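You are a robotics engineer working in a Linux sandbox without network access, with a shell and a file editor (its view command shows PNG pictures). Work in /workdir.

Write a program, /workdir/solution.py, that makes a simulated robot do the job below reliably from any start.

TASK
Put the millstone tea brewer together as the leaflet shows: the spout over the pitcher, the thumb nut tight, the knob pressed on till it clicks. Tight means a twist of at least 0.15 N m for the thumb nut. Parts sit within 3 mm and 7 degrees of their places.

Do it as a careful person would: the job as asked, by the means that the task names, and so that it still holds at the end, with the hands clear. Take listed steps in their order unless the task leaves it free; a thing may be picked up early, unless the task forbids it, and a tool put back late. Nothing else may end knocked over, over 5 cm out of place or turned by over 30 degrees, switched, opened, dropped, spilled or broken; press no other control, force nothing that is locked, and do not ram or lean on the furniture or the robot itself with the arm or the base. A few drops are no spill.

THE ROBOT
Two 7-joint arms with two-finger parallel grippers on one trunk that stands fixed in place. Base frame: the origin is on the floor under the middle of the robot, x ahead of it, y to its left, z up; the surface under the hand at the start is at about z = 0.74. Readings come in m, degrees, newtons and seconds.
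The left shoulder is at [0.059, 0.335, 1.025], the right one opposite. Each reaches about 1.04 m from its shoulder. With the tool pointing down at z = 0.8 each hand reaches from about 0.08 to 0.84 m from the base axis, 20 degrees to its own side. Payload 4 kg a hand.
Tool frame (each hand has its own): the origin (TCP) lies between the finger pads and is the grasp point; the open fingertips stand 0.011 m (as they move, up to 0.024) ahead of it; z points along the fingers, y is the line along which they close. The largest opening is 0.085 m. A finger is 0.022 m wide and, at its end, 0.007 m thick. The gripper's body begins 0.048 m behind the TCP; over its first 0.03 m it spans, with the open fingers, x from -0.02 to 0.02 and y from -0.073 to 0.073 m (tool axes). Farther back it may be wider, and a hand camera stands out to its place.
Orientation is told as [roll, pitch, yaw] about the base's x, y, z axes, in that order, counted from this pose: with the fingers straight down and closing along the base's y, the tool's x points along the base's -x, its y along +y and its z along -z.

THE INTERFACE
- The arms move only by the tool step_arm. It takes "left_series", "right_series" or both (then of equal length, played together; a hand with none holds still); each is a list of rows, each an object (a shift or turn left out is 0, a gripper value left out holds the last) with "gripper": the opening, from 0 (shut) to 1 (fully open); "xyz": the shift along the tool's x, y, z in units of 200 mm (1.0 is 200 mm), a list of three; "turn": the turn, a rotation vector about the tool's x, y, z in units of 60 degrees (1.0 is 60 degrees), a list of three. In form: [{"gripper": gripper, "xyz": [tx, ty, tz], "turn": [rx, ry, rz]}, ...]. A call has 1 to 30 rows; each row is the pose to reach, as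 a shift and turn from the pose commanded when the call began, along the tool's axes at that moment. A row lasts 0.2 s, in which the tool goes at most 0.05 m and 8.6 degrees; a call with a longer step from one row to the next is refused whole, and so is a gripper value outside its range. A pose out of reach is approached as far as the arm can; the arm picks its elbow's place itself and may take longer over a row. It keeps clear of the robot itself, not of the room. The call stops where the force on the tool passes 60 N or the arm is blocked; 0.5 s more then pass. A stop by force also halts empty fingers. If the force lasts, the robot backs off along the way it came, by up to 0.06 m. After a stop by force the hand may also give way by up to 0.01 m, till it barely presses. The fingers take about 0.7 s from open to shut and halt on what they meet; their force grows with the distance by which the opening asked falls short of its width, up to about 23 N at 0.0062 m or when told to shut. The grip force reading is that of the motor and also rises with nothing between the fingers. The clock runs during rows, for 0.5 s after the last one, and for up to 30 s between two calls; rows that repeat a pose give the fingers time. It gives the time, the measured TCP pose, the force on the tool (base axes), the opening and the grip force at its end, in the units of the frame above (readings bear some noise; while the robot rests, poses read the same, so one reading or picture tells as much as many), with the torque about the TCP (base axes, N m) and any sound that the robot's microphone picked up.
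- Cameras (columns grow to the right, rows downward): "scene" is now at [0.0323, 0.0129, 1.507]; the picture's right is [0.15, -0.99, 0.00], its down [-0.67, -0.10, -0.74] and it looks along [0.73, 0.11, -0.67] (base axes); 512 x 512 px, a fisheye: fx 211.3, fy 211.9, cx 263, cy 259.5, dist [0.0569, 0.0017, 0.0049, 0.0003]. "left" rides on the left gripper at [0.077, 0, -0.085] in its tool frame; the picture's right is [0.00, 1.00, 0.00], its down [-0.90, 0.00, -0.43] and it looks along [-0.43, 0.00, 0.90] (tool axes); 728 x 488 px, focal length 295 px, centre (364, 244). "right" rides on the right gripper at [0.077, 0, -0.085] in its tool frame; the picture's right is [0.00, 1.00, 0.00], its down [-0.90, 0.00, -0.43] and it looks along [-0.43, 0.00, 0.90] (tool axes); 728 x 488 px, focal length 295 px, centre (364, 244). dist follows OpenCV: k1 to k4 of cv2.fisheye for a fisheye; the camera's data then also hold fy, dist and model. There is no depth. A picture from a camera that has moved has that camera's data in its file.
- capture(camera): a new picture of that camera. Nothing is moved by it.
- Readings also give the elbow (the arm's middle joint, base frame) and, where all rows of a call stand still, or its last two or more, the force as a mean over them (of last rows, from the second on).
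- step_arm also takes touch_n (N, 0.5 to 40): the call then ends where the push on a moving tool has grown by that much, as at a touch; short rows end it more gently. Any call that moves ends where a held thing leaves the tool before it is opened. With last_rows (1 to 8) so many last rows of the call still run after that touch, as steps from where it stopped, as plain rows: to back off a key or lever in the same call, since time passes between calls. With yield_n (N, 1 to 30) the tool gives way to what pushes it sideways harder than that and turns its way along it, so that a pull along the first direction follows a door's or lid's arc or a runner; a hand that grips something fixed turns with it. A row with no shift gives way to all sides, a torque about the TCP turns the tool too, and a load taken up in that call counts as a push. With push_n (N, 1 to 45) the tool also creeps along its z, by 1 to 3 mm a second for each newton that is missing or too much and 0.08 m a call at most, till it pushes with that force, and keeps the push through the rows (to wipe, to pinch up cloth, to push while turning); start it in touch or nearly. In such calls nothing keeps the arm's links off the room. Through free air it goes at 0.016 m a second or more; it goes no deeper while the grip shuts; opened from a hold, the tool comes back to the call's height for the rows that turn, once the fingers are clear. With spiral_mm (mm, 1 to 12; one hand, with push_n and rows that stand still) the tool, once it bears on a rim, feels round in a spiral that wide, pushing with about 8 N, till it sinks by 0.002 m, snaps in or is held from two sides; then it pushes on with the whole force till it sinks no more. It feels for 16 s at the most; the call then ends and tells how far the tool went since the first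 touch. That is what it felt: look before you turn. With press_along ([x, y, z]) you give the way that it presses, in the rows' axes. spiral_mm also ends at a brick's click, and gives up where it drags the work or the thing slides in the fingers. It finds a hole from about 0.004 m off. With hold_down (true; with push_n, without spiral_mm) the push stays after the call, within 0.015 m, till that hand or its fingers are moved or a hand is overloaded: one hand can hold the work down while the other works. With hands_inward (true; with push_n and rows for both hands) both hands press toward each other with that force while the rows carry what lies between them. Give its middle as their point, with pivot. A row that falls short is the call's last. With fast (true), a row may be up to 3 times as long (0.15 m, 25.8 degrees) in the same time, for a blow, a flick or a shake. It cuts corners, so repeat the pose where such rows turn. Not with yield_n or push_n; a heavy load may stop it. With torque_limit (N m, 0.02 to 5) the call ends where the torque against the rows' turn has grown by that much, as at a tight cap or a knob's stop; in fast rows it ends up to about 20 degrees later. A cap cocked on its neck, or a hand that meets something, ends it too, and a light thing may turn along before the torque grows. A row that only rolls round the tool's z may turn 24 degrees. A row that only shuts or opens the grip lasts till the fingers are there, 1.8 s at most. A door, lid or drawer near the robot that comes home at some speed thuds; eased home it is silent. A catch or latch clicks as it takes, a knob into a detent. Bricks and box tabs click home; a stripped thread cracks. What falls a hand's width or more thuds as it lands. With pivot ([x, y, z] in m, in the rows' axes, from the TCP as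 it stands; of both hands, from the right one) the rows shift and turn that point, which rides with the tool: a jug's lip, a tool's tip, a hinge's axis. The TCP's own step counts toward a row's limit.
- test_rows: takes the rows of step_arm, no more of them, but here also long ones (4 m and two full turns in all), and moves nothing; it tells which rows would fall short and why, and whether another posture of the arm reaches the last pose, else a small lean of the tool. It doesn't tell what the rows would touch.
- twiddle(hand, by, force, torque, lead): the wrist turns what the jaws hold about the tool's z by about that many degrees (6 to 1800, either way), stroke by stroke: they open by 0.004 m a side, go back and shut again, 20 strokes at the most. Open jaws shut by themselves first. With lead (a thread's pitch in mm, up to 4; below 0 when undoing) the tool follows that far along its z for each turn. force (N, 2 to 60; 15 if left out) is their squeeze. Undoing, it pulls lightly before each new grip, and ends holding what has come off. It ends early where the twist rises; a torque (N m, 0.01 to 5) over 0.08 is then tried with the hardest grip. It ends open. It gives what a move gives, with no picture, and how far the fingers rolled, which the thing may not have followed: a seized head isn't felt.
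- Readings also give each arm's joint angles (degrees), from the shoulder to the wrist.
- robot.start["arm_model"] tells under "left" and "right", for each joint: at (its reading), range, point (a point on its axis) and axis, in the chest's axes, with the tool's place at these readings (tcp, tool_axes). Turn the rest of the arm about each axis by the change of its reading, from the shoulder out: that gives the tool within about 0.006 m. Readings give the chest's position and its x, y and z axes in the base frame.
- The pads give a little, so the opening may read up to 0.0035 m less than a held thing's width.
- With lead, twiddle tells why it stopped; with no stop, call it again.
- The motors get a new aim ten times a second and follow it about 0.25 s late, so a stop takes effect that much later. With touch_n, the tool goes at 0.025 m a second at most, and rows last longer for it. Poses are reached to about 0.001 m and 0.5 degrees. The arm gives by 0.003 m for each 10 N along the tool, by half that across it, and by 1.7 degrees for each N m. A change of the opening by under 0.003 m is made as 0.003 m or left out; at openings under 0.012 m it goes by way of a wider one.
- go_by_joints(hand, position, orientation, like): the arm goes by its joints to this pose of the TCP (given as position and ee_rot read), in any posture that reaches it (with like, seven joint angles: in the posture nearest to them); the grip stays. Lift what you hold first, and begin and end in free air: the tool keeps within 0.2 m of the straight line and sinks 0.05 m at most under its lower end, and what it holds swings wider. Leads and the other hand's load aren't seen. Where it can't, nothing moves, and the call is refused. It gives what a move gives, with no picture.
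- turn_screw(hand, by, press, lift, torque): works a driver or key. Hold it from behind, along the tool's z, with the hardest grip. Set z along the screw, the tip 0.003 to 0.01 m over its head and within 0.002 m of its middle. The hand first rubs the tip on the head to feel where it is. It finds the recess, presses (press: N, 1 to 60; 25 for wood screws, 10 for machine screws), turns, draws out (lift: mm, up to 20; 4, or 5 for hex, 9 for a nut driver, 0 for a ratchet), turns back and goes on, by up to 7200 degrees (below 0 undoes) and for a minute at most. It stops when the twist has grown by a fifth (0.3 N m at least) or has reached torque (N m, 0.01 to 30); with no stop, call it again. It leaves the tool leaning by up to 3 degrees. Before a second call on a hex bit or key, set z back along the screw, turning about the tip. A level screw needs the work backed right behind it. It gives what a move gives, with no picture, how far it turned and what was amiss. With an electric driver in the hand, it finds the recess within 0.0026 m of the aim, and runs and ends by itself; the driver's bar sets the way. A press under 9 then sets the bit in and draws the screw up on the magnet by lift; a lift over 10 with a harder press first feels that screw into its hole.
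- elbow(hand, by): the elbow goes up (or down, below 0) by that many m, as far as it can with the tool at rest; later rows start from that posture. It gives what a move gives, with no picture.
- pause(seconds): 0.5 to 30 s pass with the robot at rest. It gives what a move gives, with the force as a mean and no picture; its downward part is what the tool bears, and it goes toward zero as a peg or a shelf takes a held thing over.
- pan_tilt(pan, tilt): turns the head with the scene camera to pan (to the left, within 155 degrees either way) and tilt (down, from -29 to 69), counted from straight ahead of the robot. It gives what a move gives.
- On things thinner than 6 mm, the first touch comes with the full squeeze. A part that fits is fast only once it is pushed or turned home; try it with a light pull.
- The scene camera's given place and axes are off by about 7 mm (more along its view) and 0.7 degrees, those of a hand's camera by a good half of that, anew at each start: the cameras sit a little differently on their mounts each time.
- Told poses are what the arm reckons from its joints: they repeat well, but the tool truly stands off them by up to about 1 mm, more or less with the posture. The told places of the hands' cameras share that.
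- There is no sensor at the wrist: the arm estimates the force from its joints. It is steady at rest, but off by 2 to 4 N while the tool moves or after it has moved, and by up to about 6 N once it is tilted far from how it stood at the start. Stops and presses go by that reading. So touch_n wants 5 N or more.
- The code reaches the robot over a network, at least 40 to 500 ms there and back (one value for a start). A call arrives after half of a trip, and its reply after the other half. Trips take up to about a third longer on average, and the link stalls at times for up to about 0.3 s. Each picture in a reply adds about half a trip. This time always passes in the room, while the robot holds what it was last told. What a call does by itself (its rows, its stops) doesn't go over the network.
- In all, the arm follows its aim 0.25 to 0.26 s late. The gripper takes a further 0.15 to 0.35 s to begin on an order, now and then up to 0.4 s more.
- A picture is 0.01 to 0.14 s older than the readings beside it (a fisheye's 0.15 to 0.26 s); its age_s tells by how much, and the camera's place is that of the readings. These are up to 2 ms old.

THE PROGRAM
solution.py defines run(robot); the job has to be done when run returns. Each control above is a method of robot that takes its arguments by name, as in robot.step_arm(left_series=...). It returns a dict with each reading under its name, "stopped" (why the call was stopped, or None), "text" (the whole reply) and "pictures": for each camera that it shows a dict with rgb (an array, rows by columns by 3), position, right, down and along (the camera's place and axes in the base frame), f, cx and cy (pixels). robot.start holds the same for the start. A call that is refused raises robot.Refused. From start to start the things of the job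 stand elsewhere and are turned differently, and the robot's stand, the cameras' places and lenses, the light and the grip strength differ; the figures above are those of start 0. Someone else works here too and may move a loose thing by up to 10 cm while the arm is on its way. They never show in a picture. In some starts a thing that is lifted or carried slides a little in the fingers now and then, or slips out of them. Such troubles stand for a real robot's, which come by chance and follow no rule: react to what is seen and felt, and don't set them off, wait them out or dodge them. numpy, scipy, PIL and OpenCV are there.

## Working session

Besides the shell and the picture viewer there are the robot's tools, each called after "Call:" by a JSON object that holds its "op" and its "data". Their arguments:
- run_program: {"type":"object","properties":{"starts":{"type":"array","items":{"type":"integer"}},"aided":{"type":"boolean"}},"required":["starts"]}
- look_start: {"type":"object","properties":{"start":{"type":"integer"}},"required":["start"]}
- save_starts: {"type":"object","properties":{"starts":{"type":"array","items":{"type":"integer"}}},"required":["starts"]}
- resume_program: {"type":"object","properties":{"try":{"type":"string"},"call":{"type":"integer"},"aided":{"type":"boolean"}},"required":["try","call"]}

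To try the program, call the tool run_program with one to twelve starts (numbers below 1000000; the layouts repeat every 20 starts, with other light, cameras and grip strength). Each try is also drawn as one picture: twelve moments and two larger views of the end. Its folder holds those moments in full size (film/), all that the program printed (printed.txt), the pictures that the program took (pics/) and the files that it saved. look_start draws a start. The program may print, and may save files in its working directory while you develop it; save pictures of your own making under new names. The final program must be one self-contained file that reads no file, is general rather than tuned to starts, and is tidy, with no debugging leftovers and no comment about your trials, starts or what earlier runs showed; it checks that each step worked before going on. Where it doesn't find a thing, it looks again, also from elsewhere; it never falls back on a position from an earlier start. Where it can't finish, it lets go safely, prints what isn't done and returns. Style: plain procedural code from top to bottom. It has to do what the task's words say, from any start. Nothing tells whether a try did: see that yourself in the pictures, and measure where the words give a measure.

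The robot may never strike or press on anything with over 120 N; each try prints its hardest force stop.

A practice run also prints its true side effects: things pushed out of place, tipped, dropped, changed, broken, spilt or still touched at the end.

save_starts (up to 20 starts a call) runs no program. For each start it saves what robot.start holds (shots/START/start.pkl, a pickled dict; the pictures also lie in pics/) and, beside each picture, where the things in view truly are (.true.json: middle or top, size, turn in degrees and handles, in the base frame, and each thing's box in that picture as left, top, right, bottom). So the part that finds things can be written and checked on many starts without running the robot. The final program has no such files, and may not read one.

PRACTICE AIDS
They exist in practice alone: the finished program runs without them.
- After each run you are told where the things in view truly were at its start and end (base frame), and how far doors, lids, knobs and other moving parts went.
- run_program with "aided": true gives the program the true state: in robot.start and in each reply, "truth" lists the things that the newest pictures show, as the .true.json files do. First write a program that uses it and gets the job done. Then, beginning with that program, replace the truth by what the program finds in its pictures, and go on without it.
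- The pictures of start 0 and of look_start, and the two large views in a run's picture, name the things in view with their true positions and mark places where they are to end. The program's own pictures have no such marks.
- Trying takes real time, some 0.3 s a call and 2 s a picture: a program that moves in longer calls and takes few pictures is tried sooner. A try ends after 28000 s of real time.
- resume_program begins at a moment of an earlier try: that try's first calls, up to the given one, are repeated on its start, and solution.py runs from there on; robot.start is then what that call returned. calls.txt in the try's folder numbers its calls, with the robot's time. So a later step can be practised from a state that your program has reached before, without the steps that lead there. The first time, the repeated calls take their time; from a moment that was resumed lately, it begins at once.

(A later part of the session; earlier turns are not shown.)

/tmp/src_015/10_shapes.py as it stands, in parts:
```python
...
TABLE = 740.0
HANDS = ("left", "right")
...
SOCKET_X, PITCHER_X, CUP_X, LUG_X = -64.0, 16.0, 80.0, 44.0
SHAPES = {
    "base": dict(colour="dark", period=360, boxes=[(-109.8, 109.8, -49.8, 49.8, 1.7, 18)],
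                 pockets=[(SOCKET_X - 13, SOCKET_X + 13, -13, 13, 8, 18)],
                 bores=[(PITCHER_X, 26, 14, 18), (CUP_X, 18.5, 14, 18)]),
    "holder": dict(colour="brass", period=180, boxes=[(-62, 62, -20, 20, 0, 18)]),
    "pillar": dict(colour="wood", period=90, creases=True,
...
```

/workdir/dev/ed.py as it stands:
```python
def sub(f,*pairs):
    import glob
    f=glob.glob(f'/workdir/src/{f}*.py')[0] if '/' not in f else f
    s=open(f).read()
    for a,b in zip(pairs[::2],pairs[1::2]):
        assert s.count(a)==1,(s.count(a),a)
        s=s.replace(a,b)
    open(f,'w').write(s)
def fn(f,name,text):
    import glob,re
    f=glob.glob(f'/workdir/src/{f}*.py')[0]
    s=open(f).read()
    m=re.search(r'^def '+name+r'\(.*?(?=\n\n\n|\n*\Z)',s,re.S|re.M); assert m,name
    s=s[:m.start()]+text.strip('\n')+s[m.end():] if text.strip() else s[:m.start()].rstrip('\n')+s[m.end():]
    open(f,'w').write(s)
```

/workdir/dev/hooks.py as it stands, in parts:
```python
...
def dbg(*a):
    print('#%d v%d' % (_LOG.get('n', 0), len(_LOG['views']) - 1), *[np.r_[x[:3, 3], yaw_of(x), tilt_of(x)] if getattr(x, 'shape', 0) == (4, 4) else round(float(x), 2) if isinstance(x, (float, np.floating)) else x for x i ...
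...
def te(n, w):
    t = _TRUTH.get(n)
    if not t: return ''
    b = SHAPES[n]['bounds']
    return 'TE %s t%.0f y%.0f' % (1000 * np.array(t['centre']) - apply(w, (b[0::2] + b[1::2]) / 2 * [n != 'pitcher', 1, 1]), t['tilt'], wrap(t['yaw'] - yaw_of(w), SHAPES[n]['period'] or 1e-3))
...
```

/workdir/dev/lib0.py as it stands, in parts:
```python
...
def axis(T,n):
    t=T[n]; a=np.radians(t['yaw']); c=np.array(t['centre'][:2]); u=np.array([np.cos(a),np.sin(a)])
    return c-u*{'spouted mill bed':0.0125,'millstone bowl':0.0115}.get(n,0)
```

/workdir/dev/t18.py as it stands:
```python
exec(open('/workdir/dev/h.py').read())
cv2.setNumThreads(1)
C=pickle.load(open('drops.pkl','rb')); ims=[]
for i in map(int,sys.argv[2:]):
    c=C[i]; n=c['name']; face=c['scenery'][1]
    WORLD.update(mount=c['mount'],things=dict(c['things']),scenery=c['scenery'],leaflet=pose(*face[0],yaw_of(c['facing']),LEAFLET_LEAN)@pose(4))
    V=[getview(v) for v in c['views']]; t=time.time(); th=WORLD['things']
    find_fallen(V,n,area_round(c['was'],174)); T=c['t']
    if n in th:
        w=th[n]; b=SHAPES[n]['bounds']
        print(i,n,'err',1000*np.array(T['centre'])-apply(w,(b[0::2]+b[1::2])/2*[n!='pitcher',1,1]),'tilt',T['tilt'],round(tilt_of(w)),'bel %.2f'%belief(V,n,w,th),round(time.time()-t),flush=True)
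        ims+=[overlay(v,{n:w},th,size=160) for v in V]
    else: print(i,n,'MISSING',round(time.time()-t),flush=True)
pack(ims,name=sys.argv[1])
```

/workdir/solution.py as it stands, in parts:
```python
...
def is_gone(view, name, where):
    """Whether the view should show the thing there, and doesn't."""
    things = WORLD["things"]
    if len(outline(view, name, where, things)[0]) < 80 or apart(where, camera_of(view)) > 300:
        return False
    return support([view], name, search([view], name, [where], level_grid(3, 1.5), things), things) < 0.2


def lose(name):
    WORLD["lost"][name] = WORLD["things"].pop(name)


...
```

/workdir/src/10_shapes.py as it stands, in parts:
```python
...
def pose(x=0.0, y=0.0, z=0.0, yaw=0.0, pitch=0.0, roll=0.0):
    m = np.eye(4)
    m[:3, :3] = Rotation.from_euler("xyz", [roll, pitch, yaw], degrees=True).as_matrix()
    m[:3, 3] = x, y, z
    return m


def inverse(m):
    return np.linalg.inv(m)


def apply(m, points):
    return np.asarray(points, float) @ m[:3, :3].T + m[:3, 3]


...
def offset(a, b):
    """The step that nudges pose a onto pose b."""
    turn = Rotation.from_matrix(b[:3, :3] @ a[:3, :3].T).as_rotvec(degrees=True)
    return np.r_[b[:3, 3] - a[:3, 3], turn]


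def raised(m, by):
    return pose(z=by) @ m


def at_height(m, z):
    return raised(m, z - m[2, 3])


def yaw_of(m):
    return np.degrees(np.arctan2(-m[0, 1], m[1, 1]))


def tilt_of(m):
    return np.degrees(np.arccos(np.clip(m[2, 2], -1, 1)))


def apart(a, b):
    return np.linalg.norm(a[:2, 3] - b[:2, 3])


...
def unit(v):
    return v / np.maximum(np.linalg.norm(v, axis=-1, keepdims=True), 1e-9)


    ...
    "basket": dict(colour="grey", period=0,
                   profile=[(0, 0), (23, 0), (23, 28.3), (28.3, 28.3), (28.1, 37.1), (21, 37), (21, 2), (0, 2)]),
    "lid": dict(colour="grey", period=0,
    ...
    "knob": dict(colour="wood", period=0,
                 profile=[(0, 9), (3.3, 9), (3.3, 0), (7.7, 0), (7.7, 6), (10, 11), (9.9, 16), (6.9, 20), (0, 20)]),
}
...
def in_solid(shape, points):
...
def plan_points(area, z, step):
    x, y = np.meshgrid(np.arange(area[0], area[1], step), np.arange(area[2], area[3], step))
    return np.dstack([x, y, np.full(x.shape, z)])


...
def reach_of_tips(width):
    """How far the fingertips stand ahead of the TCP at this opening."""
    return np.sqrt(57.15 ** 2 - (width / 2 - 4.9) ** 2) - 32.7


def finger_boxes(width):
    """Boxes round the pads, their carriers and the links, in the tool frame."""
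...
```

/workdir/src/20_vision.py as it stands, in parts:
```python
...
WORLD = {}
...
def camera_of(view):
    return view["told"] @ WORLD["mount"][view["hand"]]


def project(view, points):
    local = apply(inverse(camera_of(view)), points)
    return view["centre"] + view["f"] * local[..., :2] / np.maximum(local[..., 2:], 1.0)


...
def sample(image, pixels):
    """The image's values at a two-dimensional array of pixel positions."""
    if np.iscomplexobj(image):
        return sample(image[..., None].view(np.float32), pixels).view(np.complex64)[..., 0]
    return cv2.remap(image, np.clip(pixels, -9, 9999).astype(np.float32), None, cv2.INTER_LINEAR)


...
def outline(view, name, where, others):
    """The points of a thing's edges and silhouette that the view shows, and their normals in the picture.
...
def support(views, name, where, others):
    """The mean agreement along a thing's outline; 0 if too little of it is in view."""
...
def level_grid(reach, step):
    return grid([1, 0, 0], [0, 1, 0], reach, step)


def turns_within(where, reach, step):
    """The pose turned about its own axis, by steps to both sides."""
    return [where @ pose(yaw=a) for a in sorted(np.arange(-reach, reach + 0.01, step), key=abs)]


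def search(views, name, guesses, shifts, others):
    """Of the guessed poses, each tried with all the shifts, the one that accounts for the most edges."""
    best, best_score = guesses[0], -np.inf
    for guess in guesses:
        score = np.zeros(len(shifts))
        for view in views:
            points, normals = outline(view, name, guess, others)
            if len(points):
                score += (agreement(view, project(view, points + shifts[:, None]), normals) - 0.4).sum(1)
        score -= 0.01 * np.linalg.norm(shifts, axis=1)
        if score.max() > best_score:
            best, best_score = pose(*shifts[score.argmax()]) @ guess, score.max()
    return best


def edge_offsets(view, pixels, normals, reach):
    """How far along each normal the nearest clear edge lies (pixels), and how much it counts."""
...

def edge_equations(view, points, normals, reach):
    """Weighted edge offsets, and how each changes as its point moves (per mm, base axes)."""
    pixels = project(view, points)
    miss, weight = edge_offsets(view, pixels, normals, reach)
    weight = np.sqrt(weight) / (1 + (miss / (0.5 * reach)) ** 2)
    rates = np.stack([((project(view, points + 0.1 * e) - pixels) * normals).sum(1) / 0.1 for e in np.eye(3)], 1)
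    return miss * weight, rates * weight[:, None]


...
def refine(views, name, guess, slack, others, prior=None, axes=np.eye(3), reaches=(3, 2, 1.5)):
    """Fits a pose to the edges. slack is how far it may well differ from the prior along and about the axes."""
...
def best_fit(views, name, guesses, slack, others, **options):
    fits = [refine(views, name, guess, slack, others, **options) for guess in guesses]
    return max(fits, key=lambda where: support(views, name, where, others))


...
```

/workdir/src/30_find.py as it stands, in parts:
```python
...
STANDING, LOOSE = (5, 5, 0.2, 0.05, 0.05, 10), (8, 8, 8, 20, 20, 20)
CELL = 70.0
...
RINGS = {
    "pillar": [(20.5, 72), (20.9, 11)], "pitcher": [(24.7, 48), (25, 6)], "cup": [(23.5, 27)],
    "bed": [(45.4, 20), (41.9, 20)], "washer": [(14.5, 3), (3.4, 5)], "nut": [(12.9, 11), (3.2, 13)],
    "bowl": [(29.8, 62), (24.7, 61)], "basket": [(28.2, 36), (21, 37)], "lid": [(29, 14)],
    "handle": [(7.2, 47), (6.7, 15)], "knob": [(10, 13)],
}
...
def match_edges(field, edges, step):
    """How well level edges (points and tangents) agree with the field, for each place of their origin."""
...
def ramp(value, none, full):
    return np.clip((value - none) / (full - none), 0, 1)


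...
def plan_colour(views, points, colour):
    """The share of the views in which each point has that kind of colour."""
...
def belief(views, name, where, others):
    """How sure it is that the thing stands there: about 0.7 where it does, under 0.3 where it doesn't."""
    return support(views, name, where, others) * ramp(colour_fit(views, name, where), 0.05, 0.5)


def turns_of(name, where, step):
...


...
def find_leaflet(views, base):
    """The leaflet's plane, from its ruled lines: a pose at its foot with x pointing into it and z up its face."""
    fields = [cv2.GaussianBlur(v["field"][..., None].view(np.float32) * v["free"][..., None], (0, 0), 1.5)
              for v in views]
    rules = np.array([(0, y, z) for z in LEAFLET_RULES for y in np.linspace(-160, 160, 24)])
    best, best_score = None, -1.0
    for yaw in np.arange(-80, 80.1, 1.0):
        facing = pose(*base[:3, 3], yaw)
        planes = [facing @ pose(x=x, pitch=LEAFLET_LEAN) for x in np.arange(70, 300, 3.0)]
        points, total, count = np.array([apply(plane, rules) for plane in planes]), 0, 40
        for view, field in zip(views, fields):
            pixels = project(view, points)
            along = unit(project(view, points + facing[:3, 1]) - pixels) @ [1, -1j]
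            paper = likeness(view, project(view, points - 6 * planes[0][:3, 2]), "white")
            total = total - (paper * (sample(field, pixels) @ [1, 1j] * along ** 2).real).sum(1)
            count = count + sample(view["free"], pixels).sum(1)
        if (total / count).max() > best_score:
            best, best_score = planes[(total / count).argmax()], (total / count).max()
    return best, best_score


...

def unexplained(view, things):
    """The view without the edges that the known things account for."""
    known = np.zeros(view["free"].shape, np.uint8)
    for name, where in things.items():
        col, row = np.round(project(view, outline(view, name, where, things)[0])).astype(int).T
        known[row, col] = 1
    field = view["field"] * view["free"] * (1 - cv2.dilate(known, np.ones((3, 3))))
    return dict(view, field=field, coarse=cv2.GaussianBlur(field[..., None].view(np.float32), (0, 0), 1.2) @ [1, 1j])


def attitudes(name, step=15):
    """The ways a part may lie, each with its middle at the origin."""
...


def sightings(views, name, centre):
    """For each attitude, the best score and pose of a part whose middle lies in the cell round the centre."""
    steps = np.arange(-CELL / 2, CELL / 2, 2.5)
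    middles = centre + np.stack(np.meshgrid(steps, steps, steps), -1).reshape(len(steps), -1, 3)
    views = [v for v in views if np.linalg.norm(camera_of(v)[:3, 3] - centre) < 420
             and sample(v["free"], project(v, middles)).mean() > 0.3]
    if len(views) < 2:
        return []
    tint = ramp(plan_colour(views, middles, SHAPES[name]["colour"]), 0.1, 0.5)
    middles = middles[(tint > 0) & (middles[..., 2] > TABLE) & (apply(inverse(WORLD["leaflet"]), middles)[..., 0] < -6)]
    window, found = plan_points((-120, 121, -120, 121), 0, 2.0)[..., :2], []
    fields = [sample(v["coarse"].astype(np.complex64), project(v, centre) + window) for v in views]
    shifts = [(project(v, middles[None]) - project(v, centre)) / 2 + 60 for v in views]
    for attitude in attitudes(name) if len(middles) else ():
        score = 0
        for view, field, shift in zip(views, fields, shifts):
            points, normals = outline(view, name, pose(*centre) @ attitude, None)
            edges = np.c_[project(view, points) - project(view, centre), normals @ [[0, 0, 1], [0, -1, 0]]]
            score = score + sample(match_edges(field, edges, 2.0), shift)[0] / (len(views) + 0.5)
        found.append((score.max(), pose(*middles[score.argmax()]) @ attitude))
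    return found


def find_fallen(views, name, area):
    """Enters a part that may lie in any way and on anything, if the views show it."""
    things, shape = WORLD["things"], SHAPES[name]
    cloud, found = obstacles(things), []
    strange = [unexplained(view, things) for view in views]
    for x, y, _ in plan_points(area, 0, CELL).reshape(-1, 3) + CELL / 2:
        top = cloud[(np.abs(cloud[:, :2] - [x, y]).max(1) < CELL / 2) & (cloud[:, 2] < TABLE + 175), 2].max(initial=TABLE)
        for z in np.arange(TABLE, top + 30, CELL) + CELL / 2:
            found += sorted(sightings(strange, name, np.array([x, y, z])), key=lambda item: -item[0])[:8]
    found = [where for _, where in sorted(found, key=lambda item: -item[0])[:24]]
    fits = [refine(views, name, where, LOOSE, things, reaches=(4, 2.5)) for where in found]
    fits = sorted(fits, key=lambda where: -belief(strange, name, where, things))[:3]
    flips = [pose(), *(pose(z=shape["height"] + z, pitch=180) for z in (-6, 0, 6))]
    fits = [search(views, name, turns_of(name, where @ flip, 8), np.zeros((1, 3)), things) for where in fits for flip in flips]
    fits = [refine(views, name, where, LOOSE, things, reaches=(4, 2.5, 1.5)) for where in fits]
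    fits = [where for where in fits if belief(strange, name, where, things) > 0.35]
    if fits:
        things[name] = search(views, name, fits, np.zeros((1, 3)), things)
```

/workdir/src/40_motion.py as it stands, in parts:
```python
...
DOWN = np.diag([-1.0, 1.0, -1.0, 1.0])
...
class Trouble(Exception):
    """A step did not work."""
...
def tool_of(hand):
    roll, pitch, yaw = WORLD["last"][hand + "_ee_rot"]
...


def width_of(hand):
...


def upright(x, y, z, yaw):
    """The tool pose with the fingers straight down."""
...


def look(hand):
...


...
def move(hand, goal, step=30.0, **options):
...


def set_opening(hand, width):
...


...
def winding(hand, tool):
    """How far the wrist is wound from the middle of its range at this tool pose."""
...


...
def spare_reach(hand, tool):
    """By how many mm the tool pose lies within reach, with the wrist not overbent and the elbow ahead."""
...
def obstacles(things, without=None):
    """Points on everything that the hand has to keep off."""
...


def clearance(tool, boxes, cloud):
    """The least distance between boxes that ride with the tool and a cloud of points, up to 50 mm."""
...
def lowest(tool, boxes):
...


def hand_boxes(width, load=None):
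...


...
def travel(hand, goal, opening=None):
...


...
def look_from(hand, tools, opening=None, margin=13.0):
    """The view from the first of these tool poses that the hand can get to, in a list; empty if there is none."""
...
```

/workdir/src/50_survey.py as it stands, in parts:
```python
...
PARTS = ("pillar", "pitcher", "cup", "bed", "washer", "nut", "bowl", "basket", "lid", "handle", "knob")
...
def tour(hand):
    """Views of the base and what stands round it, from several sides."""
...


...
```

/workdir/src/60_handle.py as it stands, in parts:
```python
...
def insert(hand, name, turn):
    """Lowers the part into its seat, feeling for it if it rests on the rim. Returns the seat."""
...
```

View /workdir/pics/z.png

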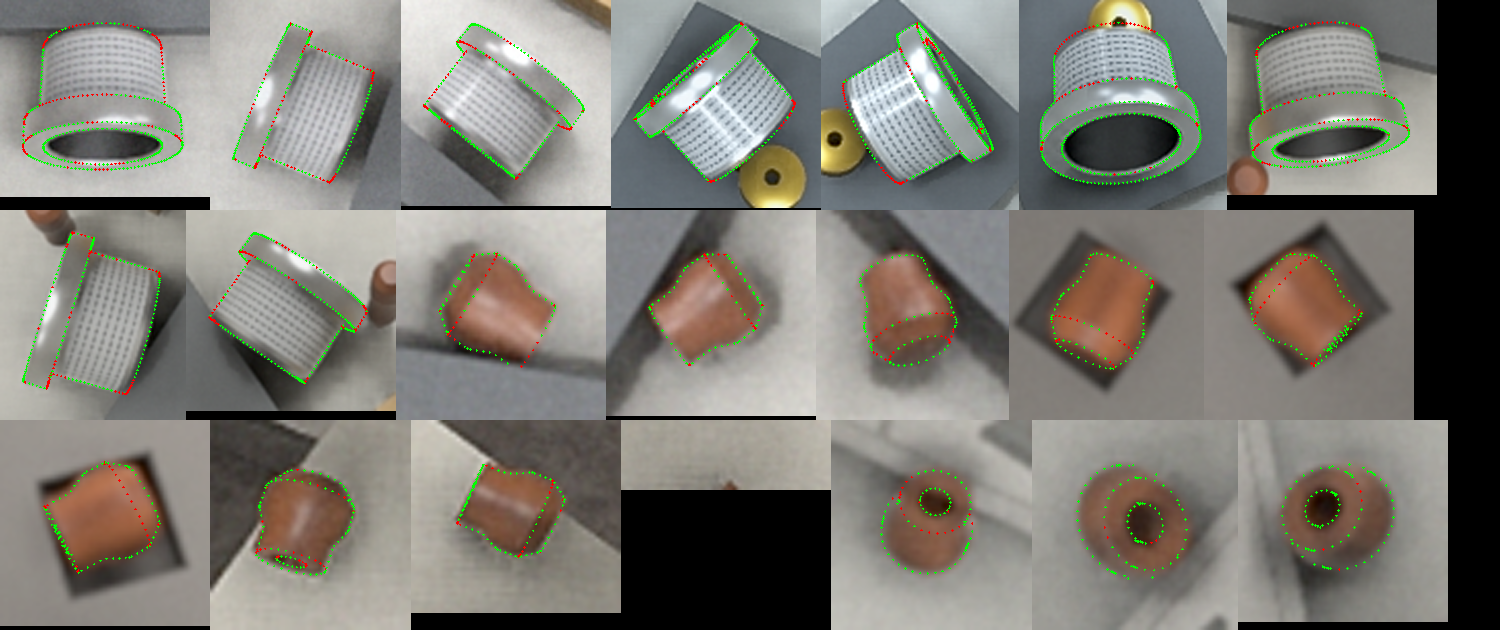

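```bash
cd /workdir && cat > /tmp/e.py <<'E'
import sys; sys.path.insert(0,'/workdir/dev')
from ed import *
sub('10','''(7.7, 6), (10, 11), (9.9, 16), (6.9, 20), (0, 20)]''','''(7.7, 6), (10, 11), (10.2, 14), (9.6, 16.5),
                          (6.9, 20), (0, 20)]''',
'''profile=[(0, 0), (23, 0), (23, 28.3), (28.3, 28.3), (28.1, 37.1), (21, 37), (21, 2), (0, 2)]''','''profile=[(0, 0), (22, 0), (23, 2.5), (23, 28.3), (28.3, 28.3), (28.1, 37.1), (21, 37), (21, 2),
                            (0, 2)]''')
sub('20','''def edge_equations(''','''def exactness(views, name, where, others):
    """The share of a thing's outline that has a clear edge within about a pixel."""
    found = [np.zeros(20)]
    for view in views:
        points, normals = outline(view, name, where, others)
        if len(points):
            miss, weight = edge_offsets(view, project(view, points), normals, 4)
            found.append(weight * np.exp(-miss ** 2))
    return np.concatenate(found).mean()


def edge_equations(''')
fn('30','unexplained','''
def unexplained(view, things):
    """The view with a softened field of those edges that the known things don't account for."""
    known = np.zeros(view["free"].shape, np.uint8)
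    for name, where in things.items():
        col, row = np.round(project(view, outline(view, name, where, things)[0])).astype(int).T
        known[row, col] = 1
    field = (view["field"] * view["free"] * (1 - cv2.dilate(known, np.ones((3, 3)))))[..., None].view(np.float32)
    field = cv2.GaussianBlur(field, (0, 0), 1.2) - 0.7 * cv2.GaussianBlur(field, (0, 0), 9)
    return dict(view, field=field.view(np.complex64)[..., 0])
''')
sub('30','v["coarse"].astype(np.complex64)','v["field"]')
fn('30','find_fallen','''
def find_fallen(views, name, area):
    """Enters a part that may lie in any way and on anything, if the views show it."""
    things, found = WORLD["things"], []
    things.pop(name, None)
    strange, cloud = [unexplained(view, things) for view in views], obstacles(things)
    for x, y, _ in plan_points(area, 0, CELL).reshape(-1, 3) + CELL / 2:
        under = (np.abs(cloud[:, :2] - [x, y]).max(1) < CELL / 2) & (cloud[:, 2] < TABLE + 175)
        for z in np.arange(TABLE, cloud[under, 2].max(initial=TABLE) + 30, CELL) + CELL / 2:
            found += sorted(sightings(strange, name, np.array([x, y, z])), key=lambda item: -item[0])[:8]

    def worth(where):
        return exactness(views, name, where, things) * ramp(belief(strange, name, where, things), 0.05, 0.2)

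    guesses = [where for _, where in sorted(found, key=lambda item: -item[0])[:32]]
    where = max((refine(views, name, guess, LOOSE, things, reaches=(4, 2.5)) for guess in guesses), key=worth)
    middle = pose(z=SHAPES[name]["height"] / 2)
    guesses = [where] + [search(views, name, [where @ middle @ turn], cube_grid(5, 2), things) for turn in attitudes(name, 45)]
    fits = sorted((refine(views, name, guess, LOOSE, things, reaches=(4, 2.5)) for guess in guesses), key=worth)
    guesses = [search(views, name, turns_of(name, fit, 3), np.zeros((1, 3)), things, 0.2) for fit in fits[-3:]]
    where = max((refine(views, name, guess, LOOSE, things) for guess in guesses), key=worth)
    dbg('fallen', name, where, worth(where), belief(strange, name, where, things))
    if worth(where) > 0.3:
        things[name] = where
''')
sub('30','''    steps = np.arange(-CELL / 2, CELL / 2, 2.5)
    middles = centre + np.stack(np.meshgrid(steps, steps, steps), -1).reshape(len(steps), -1, 3)
''','''    middles = centre + cube_grid(CELL / 2, 2.5)[None]
''')
sub('20','''def turns_within(''','''def cube_grid(reach, step):
    u = np.arange(-reach, reach + 0.01, step)
    return np.stack(np.meshgrid(u, u, u), -1).reshape(-1, 3)


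def turns_within(''','def search(views, name, guesses, shifts, others):','def search(views, name, guesses, shifts, others, doubt=0.4):','normals) - 0.4).sum(1)','normals) - doubt).sum(1)')
E
python3 /tmp/e.py; sed -i 's/^    find_fallen/    sys.stdout.write(str(i)+" "); find_fallen/' dev/t18.py; export OMP_NUM_THREADS=1 OPENBLAS_NUM_THREADS=1; (python3 dev/t18.py za 0 10 14 17 19 29 34 41 43 44 47 49 > /tmp/a.txt 2>&1 &  python3 dev/t18.py zb 20 24 50 52 54 55 59 63 65 69 70 > /tmp/b.txt 2>&1; wait); cat /tmp/a.txt /tmp/b.txt | sed 's/fallen [a-z]* \[[^]]*\]//' | paste - -
```

```text
Still running in the background as job /tmp/bash_jobs.1000/66bac66ffee8 (pid 3607).
```

```bash
cd /workdir && cat /tmp/bash_jobs.1000/66bac66ffee8/stdout | cut -c1-150
```

```text
0  0.61 0.53	0 knob err [ 0.63  0.28 -0.23] tilt 86 85 bel 0.70 29
10  0.48 0.34	10 bowl err [ 0.71  0.47 -0.66] tilt 90 91 bel 0.58 68
14  0.57 0.43	14 basket err [ 0.56 -0.42  0.75] tilt 68 68 bel 0.72 53
17  0.8 0.59	17 washer err [-0.32  0.24 -1.58] tilt 180 1 bel 0.90 36
19  0.52 0.43	19 bowl err [-0.35 -0.33 -0.09] tilt 90 89 bel 0.66 66
29  0.36 0.32	29 bed err [ -20.34 -135.98    7.5 ] tilt 14 61 bel 0.44 124
34  0.65 0.47	34 nut err [-58.5   67.38  16.28] tilt 180 93 bel 0.69 12
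41  0.58 0.43	41 pillar err [0.43 0.88 0.23] tilt 106 105 bel 0.65 79
43  0.65 0.46	43 lid err [0.69 0.14 0.23] tilt 162 164 bel 0.88 42
44  0.62 0.44	44 knob err [ 0.44  0.89 -1.32] tilt 86 82 bel 0.72 26
47  0.65 0.52	47 cup err [ 0.02  0.44 -0.87] tilt 18 19 bel 0.93 44
49  0.0 0.0	49 pillar MISSING 53
20  0.57 0.43	20 knob err [ 0.62  0.02 -0.53] tilt 86 89 bel 0.65 25
24  0.48 0.32	24 basket err [0.64 0.28 0.76] tilt 78 78 bel 0.53 47
50  0.63 0.41	50 handle err [-0.18  1.03 -0.39] tilt 89 93 bel 0.62 20
52  0.57 0.4	52 pitcher err [  85.25 -186.86   -8.04] tilt 180 126 bel 0.56 44
54  0.45 0.38	54 bowl err [171.17 134.24  59.33] tilt 5 46 bel 0.47 78
55  0.51 0.38	55 basket err [177.89  55.76   3.43] tilt 78 128 bel 0.53 39
59  0.37 0.28	59 bowl err [167.87  38.87  19.04] tilt 19 135 bel 0.38 69
63  0.53 0.53	63 knob err [-0.53 -0.1  -0.04] tilt 180 178 bel 0.70 31
65  0.46 0.28	65 bowl err [248.14  15.88   2.  ] tilt 90 135 bel 0.49 69
69  0.45 0.37	69 pitcher err [ 144.43 -271.18  -16.76] tilt 90 127 bel 0.54 59
70  0.58 0.55	70 cup err [ 0.88  0.19 -0.44] tilt 34 34 bel 0.86 49
```

```bash
cd /workdir && cat > /tmp/e.py <<'E'
import sys; sys.path.insert(0,'/workdir/dev')
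from ed import *
sub('20','''def exactness(''','''def balanced(normals):
    """Weights by which all directions of an outline count about alike."""
    weights = 1 / (((normals @ normals[::4].T) ** 2 > 0.9).mean(1) + 0.05)
    return weights / weights.mean()


def exactness(''','found.append(weight * np.exp(-miss ** 2))','found.append(weight * np.exp(-miss ** 2) * balanced(normals))')
sub('30','''            edges = np.c_[project(view, points) - project(view, centre), normals @ [[0, 0, 1], [0, -1, 0]]]
''','''            tangents = np.sqrt(balanced(normals))[:, None] * normals @ [[0, 0, 1], [0, -1, 0]]
            edges = np.c_[project(view, points) - project(view, centre), tangents]
''')
E
python3 /tmp/e.py; export OMP_NUM_THREADS=1 OPENBLAS_NUM_THREADS=1; (python3 dev/t18.py za 29 34 52 54 39 > /tmp/a.txt 2>&1 &  python3 dev/t18.py zb 55 59 65 69 57 20 > /tmp/b.txt 2>&1; wait); cat /tmp/a.txt /tmp/b.txt | sed 's/fallen [a-z]* \[[^]]*\]//' | paste - -;  python3 -c "
import cv2,numpy as np
cv2.imwrite('pics/z.png',np.vstack([cv2.imread('pics/za.png'),cv2.imread('pics/zb.png')]))"
```

```text
29  0.45 0.34	29 bed err [ 0.25  0.22 17.96] tilt 14 173 bel 0.63 122
34  0.62 0.66	34 nut err [ 0.7  -0.29  0.06] tilt 180 1 bel 0.84 12
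52  0.39 0.48	52 pitcher err [ 0.45  0.78 -0.21] tilt 180 178 bel 0.71 42
54  0.3 0.36	54 bowl MISSING 77
39  0.64 0.41	39 bed err [-0.56  0.96 -0.42] tilt 11 11 bel 0.77 156
55  0.35 0.36	55 basket err [-56.38 130.95  14.09] tilt 78 150 bel 0.61 40
59  0.6 0.43	59 bowl err [0.29 0.08 0.08] tilt 19 19 bel 0.78 66
65  0.39 0.35	65 bowl err [-0.41  0.23 -0.33] tilt 90 89 bel 0.53 64
69  0.23 0.21	69 pitcher MISSING 61
57  0.59 0.45	57 pillar err [-0.19 -0.13  0.64] tilt 90 89 bel 0.67 56
20  0.56 0.43	20 knob err [ 0.63  0.18 -0.95] tilt 86 91 bel 0.64 26
```

```bash
cd /workdir && cat > /tmp/e.py <<'E'
import sys; sys.path.insert(0,'/workdir/dev')
from ed import *
sub('30','def unexplained(view, things):','def unexplained(view, things, softness):','(0, 0), 1.2) - 0.7 * cv2.GaussianBlur(field, (0, 0), 9)','(0, 0), softness) - 0.6 * cv2.GaussianBlur(field, (0, 0), 10)')
fn('30','sightings','''
def is_sunk(name, where, things, play):
    """Whether a part at that pose would reach into the table or into other things by more than the play."""
    points = apply(where, SHAPES[name]["hull"][::5])
    points += play * unit(points.mean(0) - points) + [0, 0, play / 2]
    return points[:, 2].min() < TABLE or any(in_solid(SHAPES[other], apply(inverse(place), points)).mean() > 0.04
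                                             for other, place in things.items() if apart(where, place) < 170)


def sightings(views, name, centre, top):
    """Scores and poses for a part with its middle in the cell round the centre, resting no higher than top."""
    middles = centre + cube_grid(CELL / 2, 2.5)[None]
    views = [v for v in views if np.linalg.norm(camera_of(v)[:3, 3] - centre) < 450
             and sample(v["free"], project(v, middles)).mean() > 0.3]
    if len(views) < 2:
        return []
    tint = plan_colour(views, middles, SHAPES[name]["colour"])
    middles = middles[(tint > 0.3) & (apply(inverse(WORLD["leaflet"]), middles)[..., 0] < -6)]
    window, found = plan_points((-120, 121, -120, 121), 0, 2.0)[..., :2], []
    fields = [sample(v["field"], project(v, centre) + window) for v in views]
    for attitude in attitudes(name, 15):
        foot = middles[:, 2] + apply(attitude, SHAPES[name]["hull"])[:, 2].min()
        spots, score = middles[(foot > TABLE - 5) & (foot < top + 4)], 0
        if len(spots):
            for view, field in zip(views, fields):
                points, normals = outline(view, name, pose(*centre) @ attitude, None)
                tangents = np.sqrt(balanced(normals))[:, None] * normals @ [[0, 0, 1], [0, -1, 0]]
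                match = match_edges(field, np.c_[project(view, points) - project(view, centre), tangents], 2.0)
                score = score + sample(match, (project(view, spots[None]) - project(view, centre)) / 2 + 60)[0]
            found.append((score.max() / (len(views) + 0.5), pose(*spots[score.argmax()]) @ attitude))
    found.sort(key=lambda item: -item[0])
    return [item for item in found[:30] if not is_sunk(name, item[1], WORLD["things"], 5)][:10]
''')
fn('30','attitudes','''
def attitudes(name, step):
    """The ways a part may lie, each with its middle at the origin and its lip, spout or lug to the side."""
    return [pose(yaw=yaw, roll=tilt) @ pose(z=-SHAPES[name]["height"] / 2) for tilt in range(0, 181, step)
            for yaw in np.linspace(0, 360, int(360 / step * np.sin(np.radians(tilt))) + 1, endpoint=False)]
''')
fn('30','find_fallen','''
def find_fallen(views, name, area, sure):
    """Enters a part that may lie in any way and on anything, if the views show it."""
    things, found = WORLD["things"], []
    things.pop(name, None)
    strange, cloud = [unexplained(view, things, max(1.2, RINGS[name][0][0] / 14)) for view in views], obstacles(things)
    for x, y, _ in plan_points(area, 0, CELL).reshape(-1, 3) + CELL / 2:
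        near = (np.abs(cloud[:, :2] - [x, y]).max(1) < CELL / 2 + 25) & (cloud[:, 2] < TABLE + 175)
        top = cloud[near, 2].max(initial=TABLE)
        for z in np.arange(TABLE, top + 30, CELL):
            found += sightings(strange, name, np.array([x, y, z + CELL / 2]), top)

    def worth(where):
        fresh = ramp(belief(strange, name, where, things), 0.05, 0.25)
        return exactness(views, name, where, things) * fresh * (not is_sunk(name, where, things, 3))

    def fitted(guess):
        where = refine(views, name, guess, LOOSE, things, reaches=(5, 3))
        where = search(views, name, turns_of(name, where, 4), np.zeros((1, 3)), things, 0.2)
        return refine(views, name, where, LOOSE, things, reaches=(3, 1.5))

    if found:
        where = max((fitted(guess) for _, guess in sorted(found, key=lambda item: -item[0])[:30]), key=worth)
        middle = where @ pose(z=SHAPES[name]["height"] / 2)
        guesses = [search(views, name, [middle @ turn], cube_grid(6, 2), things) for turn in attitudes(name, 45)]
        where = max([where, *map(fitted, guesses)], key=worth)
        dbg('fallen', name, where, worth(where), belief(strange, name, where, things))
        if worth(where) > sure:
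            things[name] = where
''')
E
python3 /tmp/e.py; sed -i "s/174))/174),.25)/" dev/t18.py; export OMP_NUM_THREADS=1 OPENBLAS_NUM_THREADS=1; nohup python3 dev/t18.py za 29 52 54 56 0 4 5 8 10 14 15 17 19 20 24 25 27 > /tmp/a.txt 2>&1 &  nohup python3 dev/t18.py zb 55 59 65 69 28 32 34 41 43 44 47 49 50 63 70 > /tmp/b.txt 2>&1 &
```

```text
(no output)
```

```bash
cd /workdir && cat > src/60_handle.py <<'E'


# ---------------------------------------------------------------- choosing grasps

# For each part: what it goes on, its seat there, how deep it enters, how high on it the fingertips go,
# and its width between the pads. "girths" are the heights at which leaning fingers can take it, "wall" is
# the radius of a wall that it is taken by, "shun" the angle that the pads keep from its lip, spout or lug,
# and "proud" how high it rests before it is screwed or pressed home.
FITS = {
    "pillar": dict(on="base", seat=pose(SOCKET_X, 0, 8), depth=10, tips=52, width=41.0, girths=[71]),
    "pitcher": dict(on="base", seat=pose(PITCHER_X, 0, 14, -90), depth=4, tips=14, width=48.6, girths=[22], shun=45),
    "cup": dict(on="base", seat=pose(CUP_X, 0, 14), depth=4, tips=12, width=47.6, girths=[26]),
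    "bed": dict(on="pillar", seat=pose(z=74), depth=22, tips=8, width=5.6, girths=[], wall=43.5, shun=60),
    "washer": dict(on="bed", seat=pose(z=6), depth=16, tips=0.8, width=28.7, girths=[]),
    "nut": dict(on="washer", seat=pose(z=5), depth=11, tips=2, width=25.7, girths=[9], proud=6.1),
    "bowl": dict(on="washer", seat=pose(yaw=180), depth=18, tips=36, width=59.7, girths=[42, 26], shun=50),
    "basket": dict(on="bowl", seat=pose(z=34), depth=28, tips=29.3, width=56.2, girths=[33]),
    "lid": dict(on="basket", seat=pose(z=30), depth=7.5, tips=8.5, width=57.5, girths=[11.5]),
    "handle": dict(on="bowl", seat=pose(LUG_X, 0, 40), depth=13.7, tips=32, width=14.2, girths=[43]),
    "knob": dict(on="lid", seat=pose(z=16), depth=8, tips=6, width=19.6, girths=[13.5], proud=1.2),
}
PLAY = 18.0


def seat_of(name):
    return WORLD["things"][FITS[name]["on"]] @ FITS[name]["seat"]


def obstacles_at_turn_of(name):
    """What the hand will have to keep off once all earlier parts are in place."""
    things = dict(WORLD["things"])
    for earlier in PARTS[:PARTS.index(name)]:
        things[earlier] = things[FITS[earlier]["on"]] @ FITS[earlier]["seat"]
    return obstacles(things, name)


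def straight_grasps(name):
    """Tool poses, in the part's frame, by which it is taken along its axis."""
    fit = FITS[name]
    z, wall = fit["tips"] + reach_of_tips(fit["width"]), fit.get("wall", 0)
    options = [pose(yaw=yaw) @ upright(0, y, z, 0) for yaw in range(0, 360, 10) for y in {-wall, wall}]
    return [g for g in options if abs(g[0, 1]) <= np.cos(np.radians(fit.get("shun", 0))) + 1e-6 or g[0, 3] < -1]


def leaning_grasps(name, where):
    """Tool poses, in the part's frame, that lean about a level line along which the fingers close."""
    fit, heading = FITS[name], np.degrees(np.arctan2(where[1, 2], where[0, 2]))
    yaws = heading + np.arange(0, 360, 180 if 6 < tilt_of(where) < 174 else 30)
    pads = [pose(x, 0, bite - reach_of_tips(fit["width"]))
            for x, bite in [(0, 10), (0, 4), (3, 3), (-3, 3), (7.5, 4), (-7.5, 4)]]
    options = [inverse(where) @ pose(*apply(where, [0, 0, z]), yaw, lean) @ DOWN @ pad for pad in pads
               for z in fit["girths"] for yaw in yaws for lean in (20, -20, 35, -35, 45, -45, 55, -55)]
    return [g for g in options if clearance(g, hand_boxes(fit["width"] + 7), SHAPES[name]["cloud"]) > 1.5]


def merit(hand, tool, width, cloud):
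    """How well the hand can work at this pose; -inf where it can't."""
    boxes, wound = hand_boxes(width), abs(winding(hand, tool))
    spare = min(spare_reach(hand, tool), spare_reach(hand, raised(tool, 70)))
    if spare < 0 or wound > 160 or lowest(tool, boxes) < TABLE + 0.5:
        return -np.inf
    room = clearance(tool, boxes, cloud[cloud[:, 2] > lowest(tool, boxes)])
    if room < 1.5:
        return -np.inf
    return min(room, 20) + min(room, 8) + min(spare, 50) / 4 - max(0, wound - 120) / 4


def plan_mounting(name):
    """The best hand and grasp for taking the part to its seat, and the turn at which it goes there; or None."""
    where, cloud, width = WORLD["things"][name], obstacles(WORLD["things"], name), FITS[name]["width"]
    best, best_score, known = None, -np.inf, {}
    for hand, grasp in product(HANDS, straight_grasps(name)):
        taking = favour(hand, where @ grasp) + merit(hand, where @ grasp, width + PLAY, cloud)
        for yaw in range(0, 360, SHAPES[name]["period"] or 10) if taking > -np.inf else ():
            tool = seat_of(name) @ pose(yaw=yaw) @ grasp
            key = hand, tuple(np.round(tool, 2).ravel())
            if key not in known:
                known[key] = merit(hand, tool, width + 10, cloud) - abs(winding(hand, tool)) / 100
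            score = taking + known[key] - abs(winding(hand, tool) - winding(hand, where @ grasp)) / 40
            if score > best_score:
                best, best_score = (hand, grasp, pose(yaw=yaw)), score
    return best


def favour(hand, tool):
    """A bonus for the hand that is at work, and a penalty for a grasp like one that has failed."""
    failed = sum(other == hand and np.abs(offset(tool, tried)).max() < 25 for other, tried in WORLD["failed"])
    return 3 * (hand == WORLD["working"]) + 6 * (hand in WORLD["calibrated"]) - 12 * failed


def footing(name, tool, grip):
    """How a part held so can be set on the table: upright if the hand allows it, else on its side; or None."""
    for attitude in pose(), tool @ pose(pitch=97) @ grip, tool @ pose(pitch=-97) @ grip:
        points = apply(attitude, SHAPES[name]["hull"])
        place = pose(*-middle_of(name, attitude)[:2, 3], TABLE - points[:, 2].min()) @ attitude
        if tilt_of(place) < 90 and lowest(place @ inverse(grip), hand_boxes(FITS[name]["width"])) > TABLE - 1.5:
            return place
    return None


def plan_moving(name):
    """The best hand and grasp for moving the part to a free spot and righting it; or None."""
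    where, cloud, width = WORLD["things"][name], obstacles(WORLD["things"], name), FITS[name]["width"]
    straight, leaning = straight_grasps(name), leaning_grasps(name, where)
    costs = [tilt_of(where) / 4] * len(straight) + list(np.linspace(12, 30, len(leaning)))
    best, best_score = None, -np.inf
    for hand, (grasp, cost) in product(HANDS, zip(straight + leaning, costs)):
        tool = where @ grasp
        score = favour(hand, tool) + merit(hand, tool, width + PLAY, cloud) - cost
        if score > best_score and lowest(tool, hand_boxes(width)) > TABLE + 0.5:
            place = footing(name, tool, inverse(grasp))
            if place is not None and score - tilt_of(place) > best_score:
                best, best_score = (hand, grasp), score - tilt_of(place)
    return best


def is_in_the_way(name):
    """Whether a loose part lies on the base, or will be hard to get at once the earlier parts are in place."""
    where, cloud = WORLD["things"][name], obstacles_at_turn_of(name)
    x, y, _ = apply(inverse(WORLD["things"]["base"]) @ where, SHAPES[name]["hull"]).T
    if np.any((np.abs(x) < 106) & (np.abs(y) < 46)):
        return True
    return tilt_of(where) > 6 or all(merit(hand, where @ grasp, FITS[name]["width"] + PLAY, cloud) < 20
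                                     for hand, grasp in product(HANDS, straight_grasps(name)))


# ---------------------------------------------------------------- taking parts

def view_from_above(hand, hover, opening=None):
    """A view with the camera nearly over what lies under the hover pose, if the hand can stand there."""
    tools = (raised(hover @ pose(x=-back), lift) for back in (60, 40, 20, 0) for lift in range(0, 120, 15))
    return look_from(hand, tools, opening)


def view_from_hover(hand, hover, opening=None):
    """A view from the hover pose, or from as much higher as it takes to be clear."""
    views = look_from(hand, (raised(hover, lift) for lift in range(0, 100, 10)), opening)
    if not views:
        travel(hand, hover, opening)
    return views or [look(hand)]


def relocate(views, name):
    """Measures a thing anew near its last place. False if it isn't there."""
    things = WORLD["things"]
    was, period = things[name], SHAPES[name]["period"]
    where = search(views, name, [was], level_grid(4, 0.8), things)
    slack = (5, 5, 0.2, 0.01, 0.01, 3 if period or tilt_of(was) > 6 else 0.01)
    where = best_fit(views, name, turns_within(where, 10 * bool(period), 2.5), slack, things, reaches=(2.5, 1.5))
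    dbg('relocate', name, where, support(views, name, where, things), offset(was, where)[[0,1,5]], te(name, where))
    if support(views, name, where, things) < 0.35 or is_gone(views[-1], name, where):
        return False
    things[name] = at_height(where, was[2, 3])
    return True


def fit_in_hand(view, name, grip):
    """The pose in the fingers that fits the picture best, near the given one."""
    tool = view["tool"]
    if "wall" in FITS[name]:
        guesses, slack = [tool @ pose(yaw=a) @ grip for a in (0, -2, 2, -4, 4)], (5, 5, 5, 5, 15, 10)
    else:
        guesses, slack = [tool @ grip], (3, 1, 3, 1, 15, 3 if SHAPES[name]["period"] else 0.01)
    return inverse(tool) @ best_fit([view], name, guesses, slack, {}, axes=tool[:3, :3])


def backed(tool, by):
    """The tool pose moved up by that much, along the faces of the pads."""
    return pose(*by * unit([0, 0, 1] - tool[2, 1] * tool[:3, 1])) @ tool


def depth_of_grasp(tool, name):
    """How far the fingers reach below the top of the part."""
    top = apply(WORLD["things"][name], SHAPES[name]["hull"])[:, 2].max()
    return top - lowest(tool, finger_boxes(FITS[name]["width"]))


def reach_for(hand, name, grasp):
    """Looks at the part from close by and lowers the open fingers round it."""
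    things, opening = WORLD["things"], FITS[name]["width"] + PLAY
    if hand not in WORLD["calibrated"]:
        tour(hand)
    tool = things[name] @ grasp
    depth = depth_of_grasp(tool, name)
    WORLD["failed"].append((hand, tool))
    hover = upright(*backed(tool, depth + 18)[:3, 3], yaw_of(tool))
    views = view_from_above(hand, at_height(hover, max(hover[2, 3], TABLE + 130)), opening)
    expect_no_change(views)
    views += view_from_hover(hand, backed(tool, depth + 18), opening)
    expect_no_change(views[-1:])
    if not relocate(views, name):
        lose(name)
        raise Trouble(f"the {name} is not where it was")
    tool = things[name] @ grasp
    move(hand, backed(tool, depth + 8), 15)
    if move(hand, backed(tool, 4), 5, touch_n=8)["stopped"]:
        raise Trouble(f"the fingers met something beside the {name}")
    move(hand, tool, 2)
    if np.abs(offset(tool_of(hand), tool)).max() > 3:
        raise Trouble(f"the {hand} hand does not get to the {name}")
    WORLD["failed"].pop()


def pick(hand, name, grasp):
    """Takes the part, notes how it sits in the fingers and lifts it a little."""
    things, fit = WORLD["things"], FITS[name]
    reach_for(hand, name, grasp)
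    tool = things[name] @ grasp
    set_opening(hand, 0)
    if abs(width_of(hand) - fit["width"]) > 3.5:
        WORLD["failed"].append((hand, tool))
        lose(name, fallen=True)
        raise Trouble(f"the fingers did not close on the {name}")
    view = look(hand)
    across = view["tool"][:3, 1]
    centred = pose(*across * offset(tool, view["tool"])[:3].dot(across)) @ things.pop(name)
    slack = (1, 1, 0.05, 0.05, 0.05, 2 if SHAPES[name]["period"] else 0.01)
    grip = inverse(view["tool"]) @ refine([view], name, centred, slack, {}, reaches=(3, 2))
    seen = fit_in_hand(view, name, grip)
    WORLD["load"][hand] = dict(name=name, grip=seen if "wall" in fit else grip, seen=seen, width=width_of(hand),
                               exact=exactness([view], name, view["tool"] @ seen, {}))
    dbg('grip', name, width_of(hand), offset(inverse(grasp), grip), offset(grip, seen), WORLD["load"][hand]["exact"], tool)
    if move(hand, raised(tool_of(hand), 16), 8)["stopped"]:
        raise Trouble(f"the {name} did not come up with the hand")


def check_grip(hand, view):
    """Takes note if the part has slid in the fingers."""
    load, tool = WORLD["load"][hand], view["tool"]
    name = load["name"]

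    def exact(grip):
        return exactness([view], name, tool @ grip, {})

    seen = fit_in_hand(view, name, load["seen"])
    if exact(seen) < 0.8 * load["exact"]:
        shifts = np.array([x * tool[:3, 0] + z * tool[:3, 2] for x in range(-4, 5) for z in np.arange(-4, 18, 0.5)])
        yaws = range(-12, 13, 4) if SHAPES[name]["period"] else [0]
        guesses = [search([view], name, [tool @ pose(yaw=yaw, pitch=pitch) @ load["seen"]], shifts, {}, 0.2)
                   for yaw, pitch in product(yaws, (0, -5, 5, -10, 10))]
        slid = max((fit_in_hand(view, name, inverse(tool) @ guess) for guess in guesses), key=exact)
        dbg('SLIDE?', offset(load["seen"], slid), exact(slid), exact(seen))
        if exact(slid) > exact(seen) + 0.08:
            seen = slid
    before, now = (project(view, apply(tool @ grip, SHAPES[name]["hull"])) for grip in (load["seen"], seen))
    dbg('check', name, width_of(hand), offset(load["seen"], seen), np.linalg.norm(now - before, axis=1).max(), exact(load['seen']), exact(seen), te(name, tool @ load['grip']))
    if "wall" in FITS[name] or np.linalg.norm(now - before, axis=1).max() > 2.0:
        load.update(grip=seen @ inverse(load["seen"]) @ load["grip"], seen=seen)
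E
cat /tmp/a.txt /tmp/b.txt | sed 's/fallen [a-z]* \[[^]]*\]//' | grep -v nohup | paste - -; grep -h twiddle runs/015_start0/dbg.txt | cut -c1-330 | tail -4
```

```text
55  0.53 0.27	55 basket err [ 0.58 -0.14  0.66] tilt 78 78 bel 0.55 49
 #284 twiddle {'hand': 'left', 'by': 700, 'force': 20, 'torque': 0.3, 'lead': 1.0} [0.6022, 0.1455, 0.8594] [1.7, -1.8, -0.6] [0.25, 0.33, 0.1] 0.0387 fingers rolled: 700.0 | strokes: 5
#284 v68 twiddle [-0. 1.4 0.8 0.5 0.4 -119.7] 
 #286 twiddle {'hand': 'left', 'by': 700, 'force': 20, 'torque': 0.3, 'lead': 1.0} [0.6019, 0.1456, 0.8598] [2.6, 0.1, -0.5] [-0.02, 0.39, 0.1] 0.0387 fingers rolled: 96.0 | strokes: 4 | stopped: the twist at the wrist rose to the torque asked for
#286 v68 twiddle [-0.1 0.4 1.2 0. -0.1 -12.4] the twist at the wrist rose to the torque asked for
```

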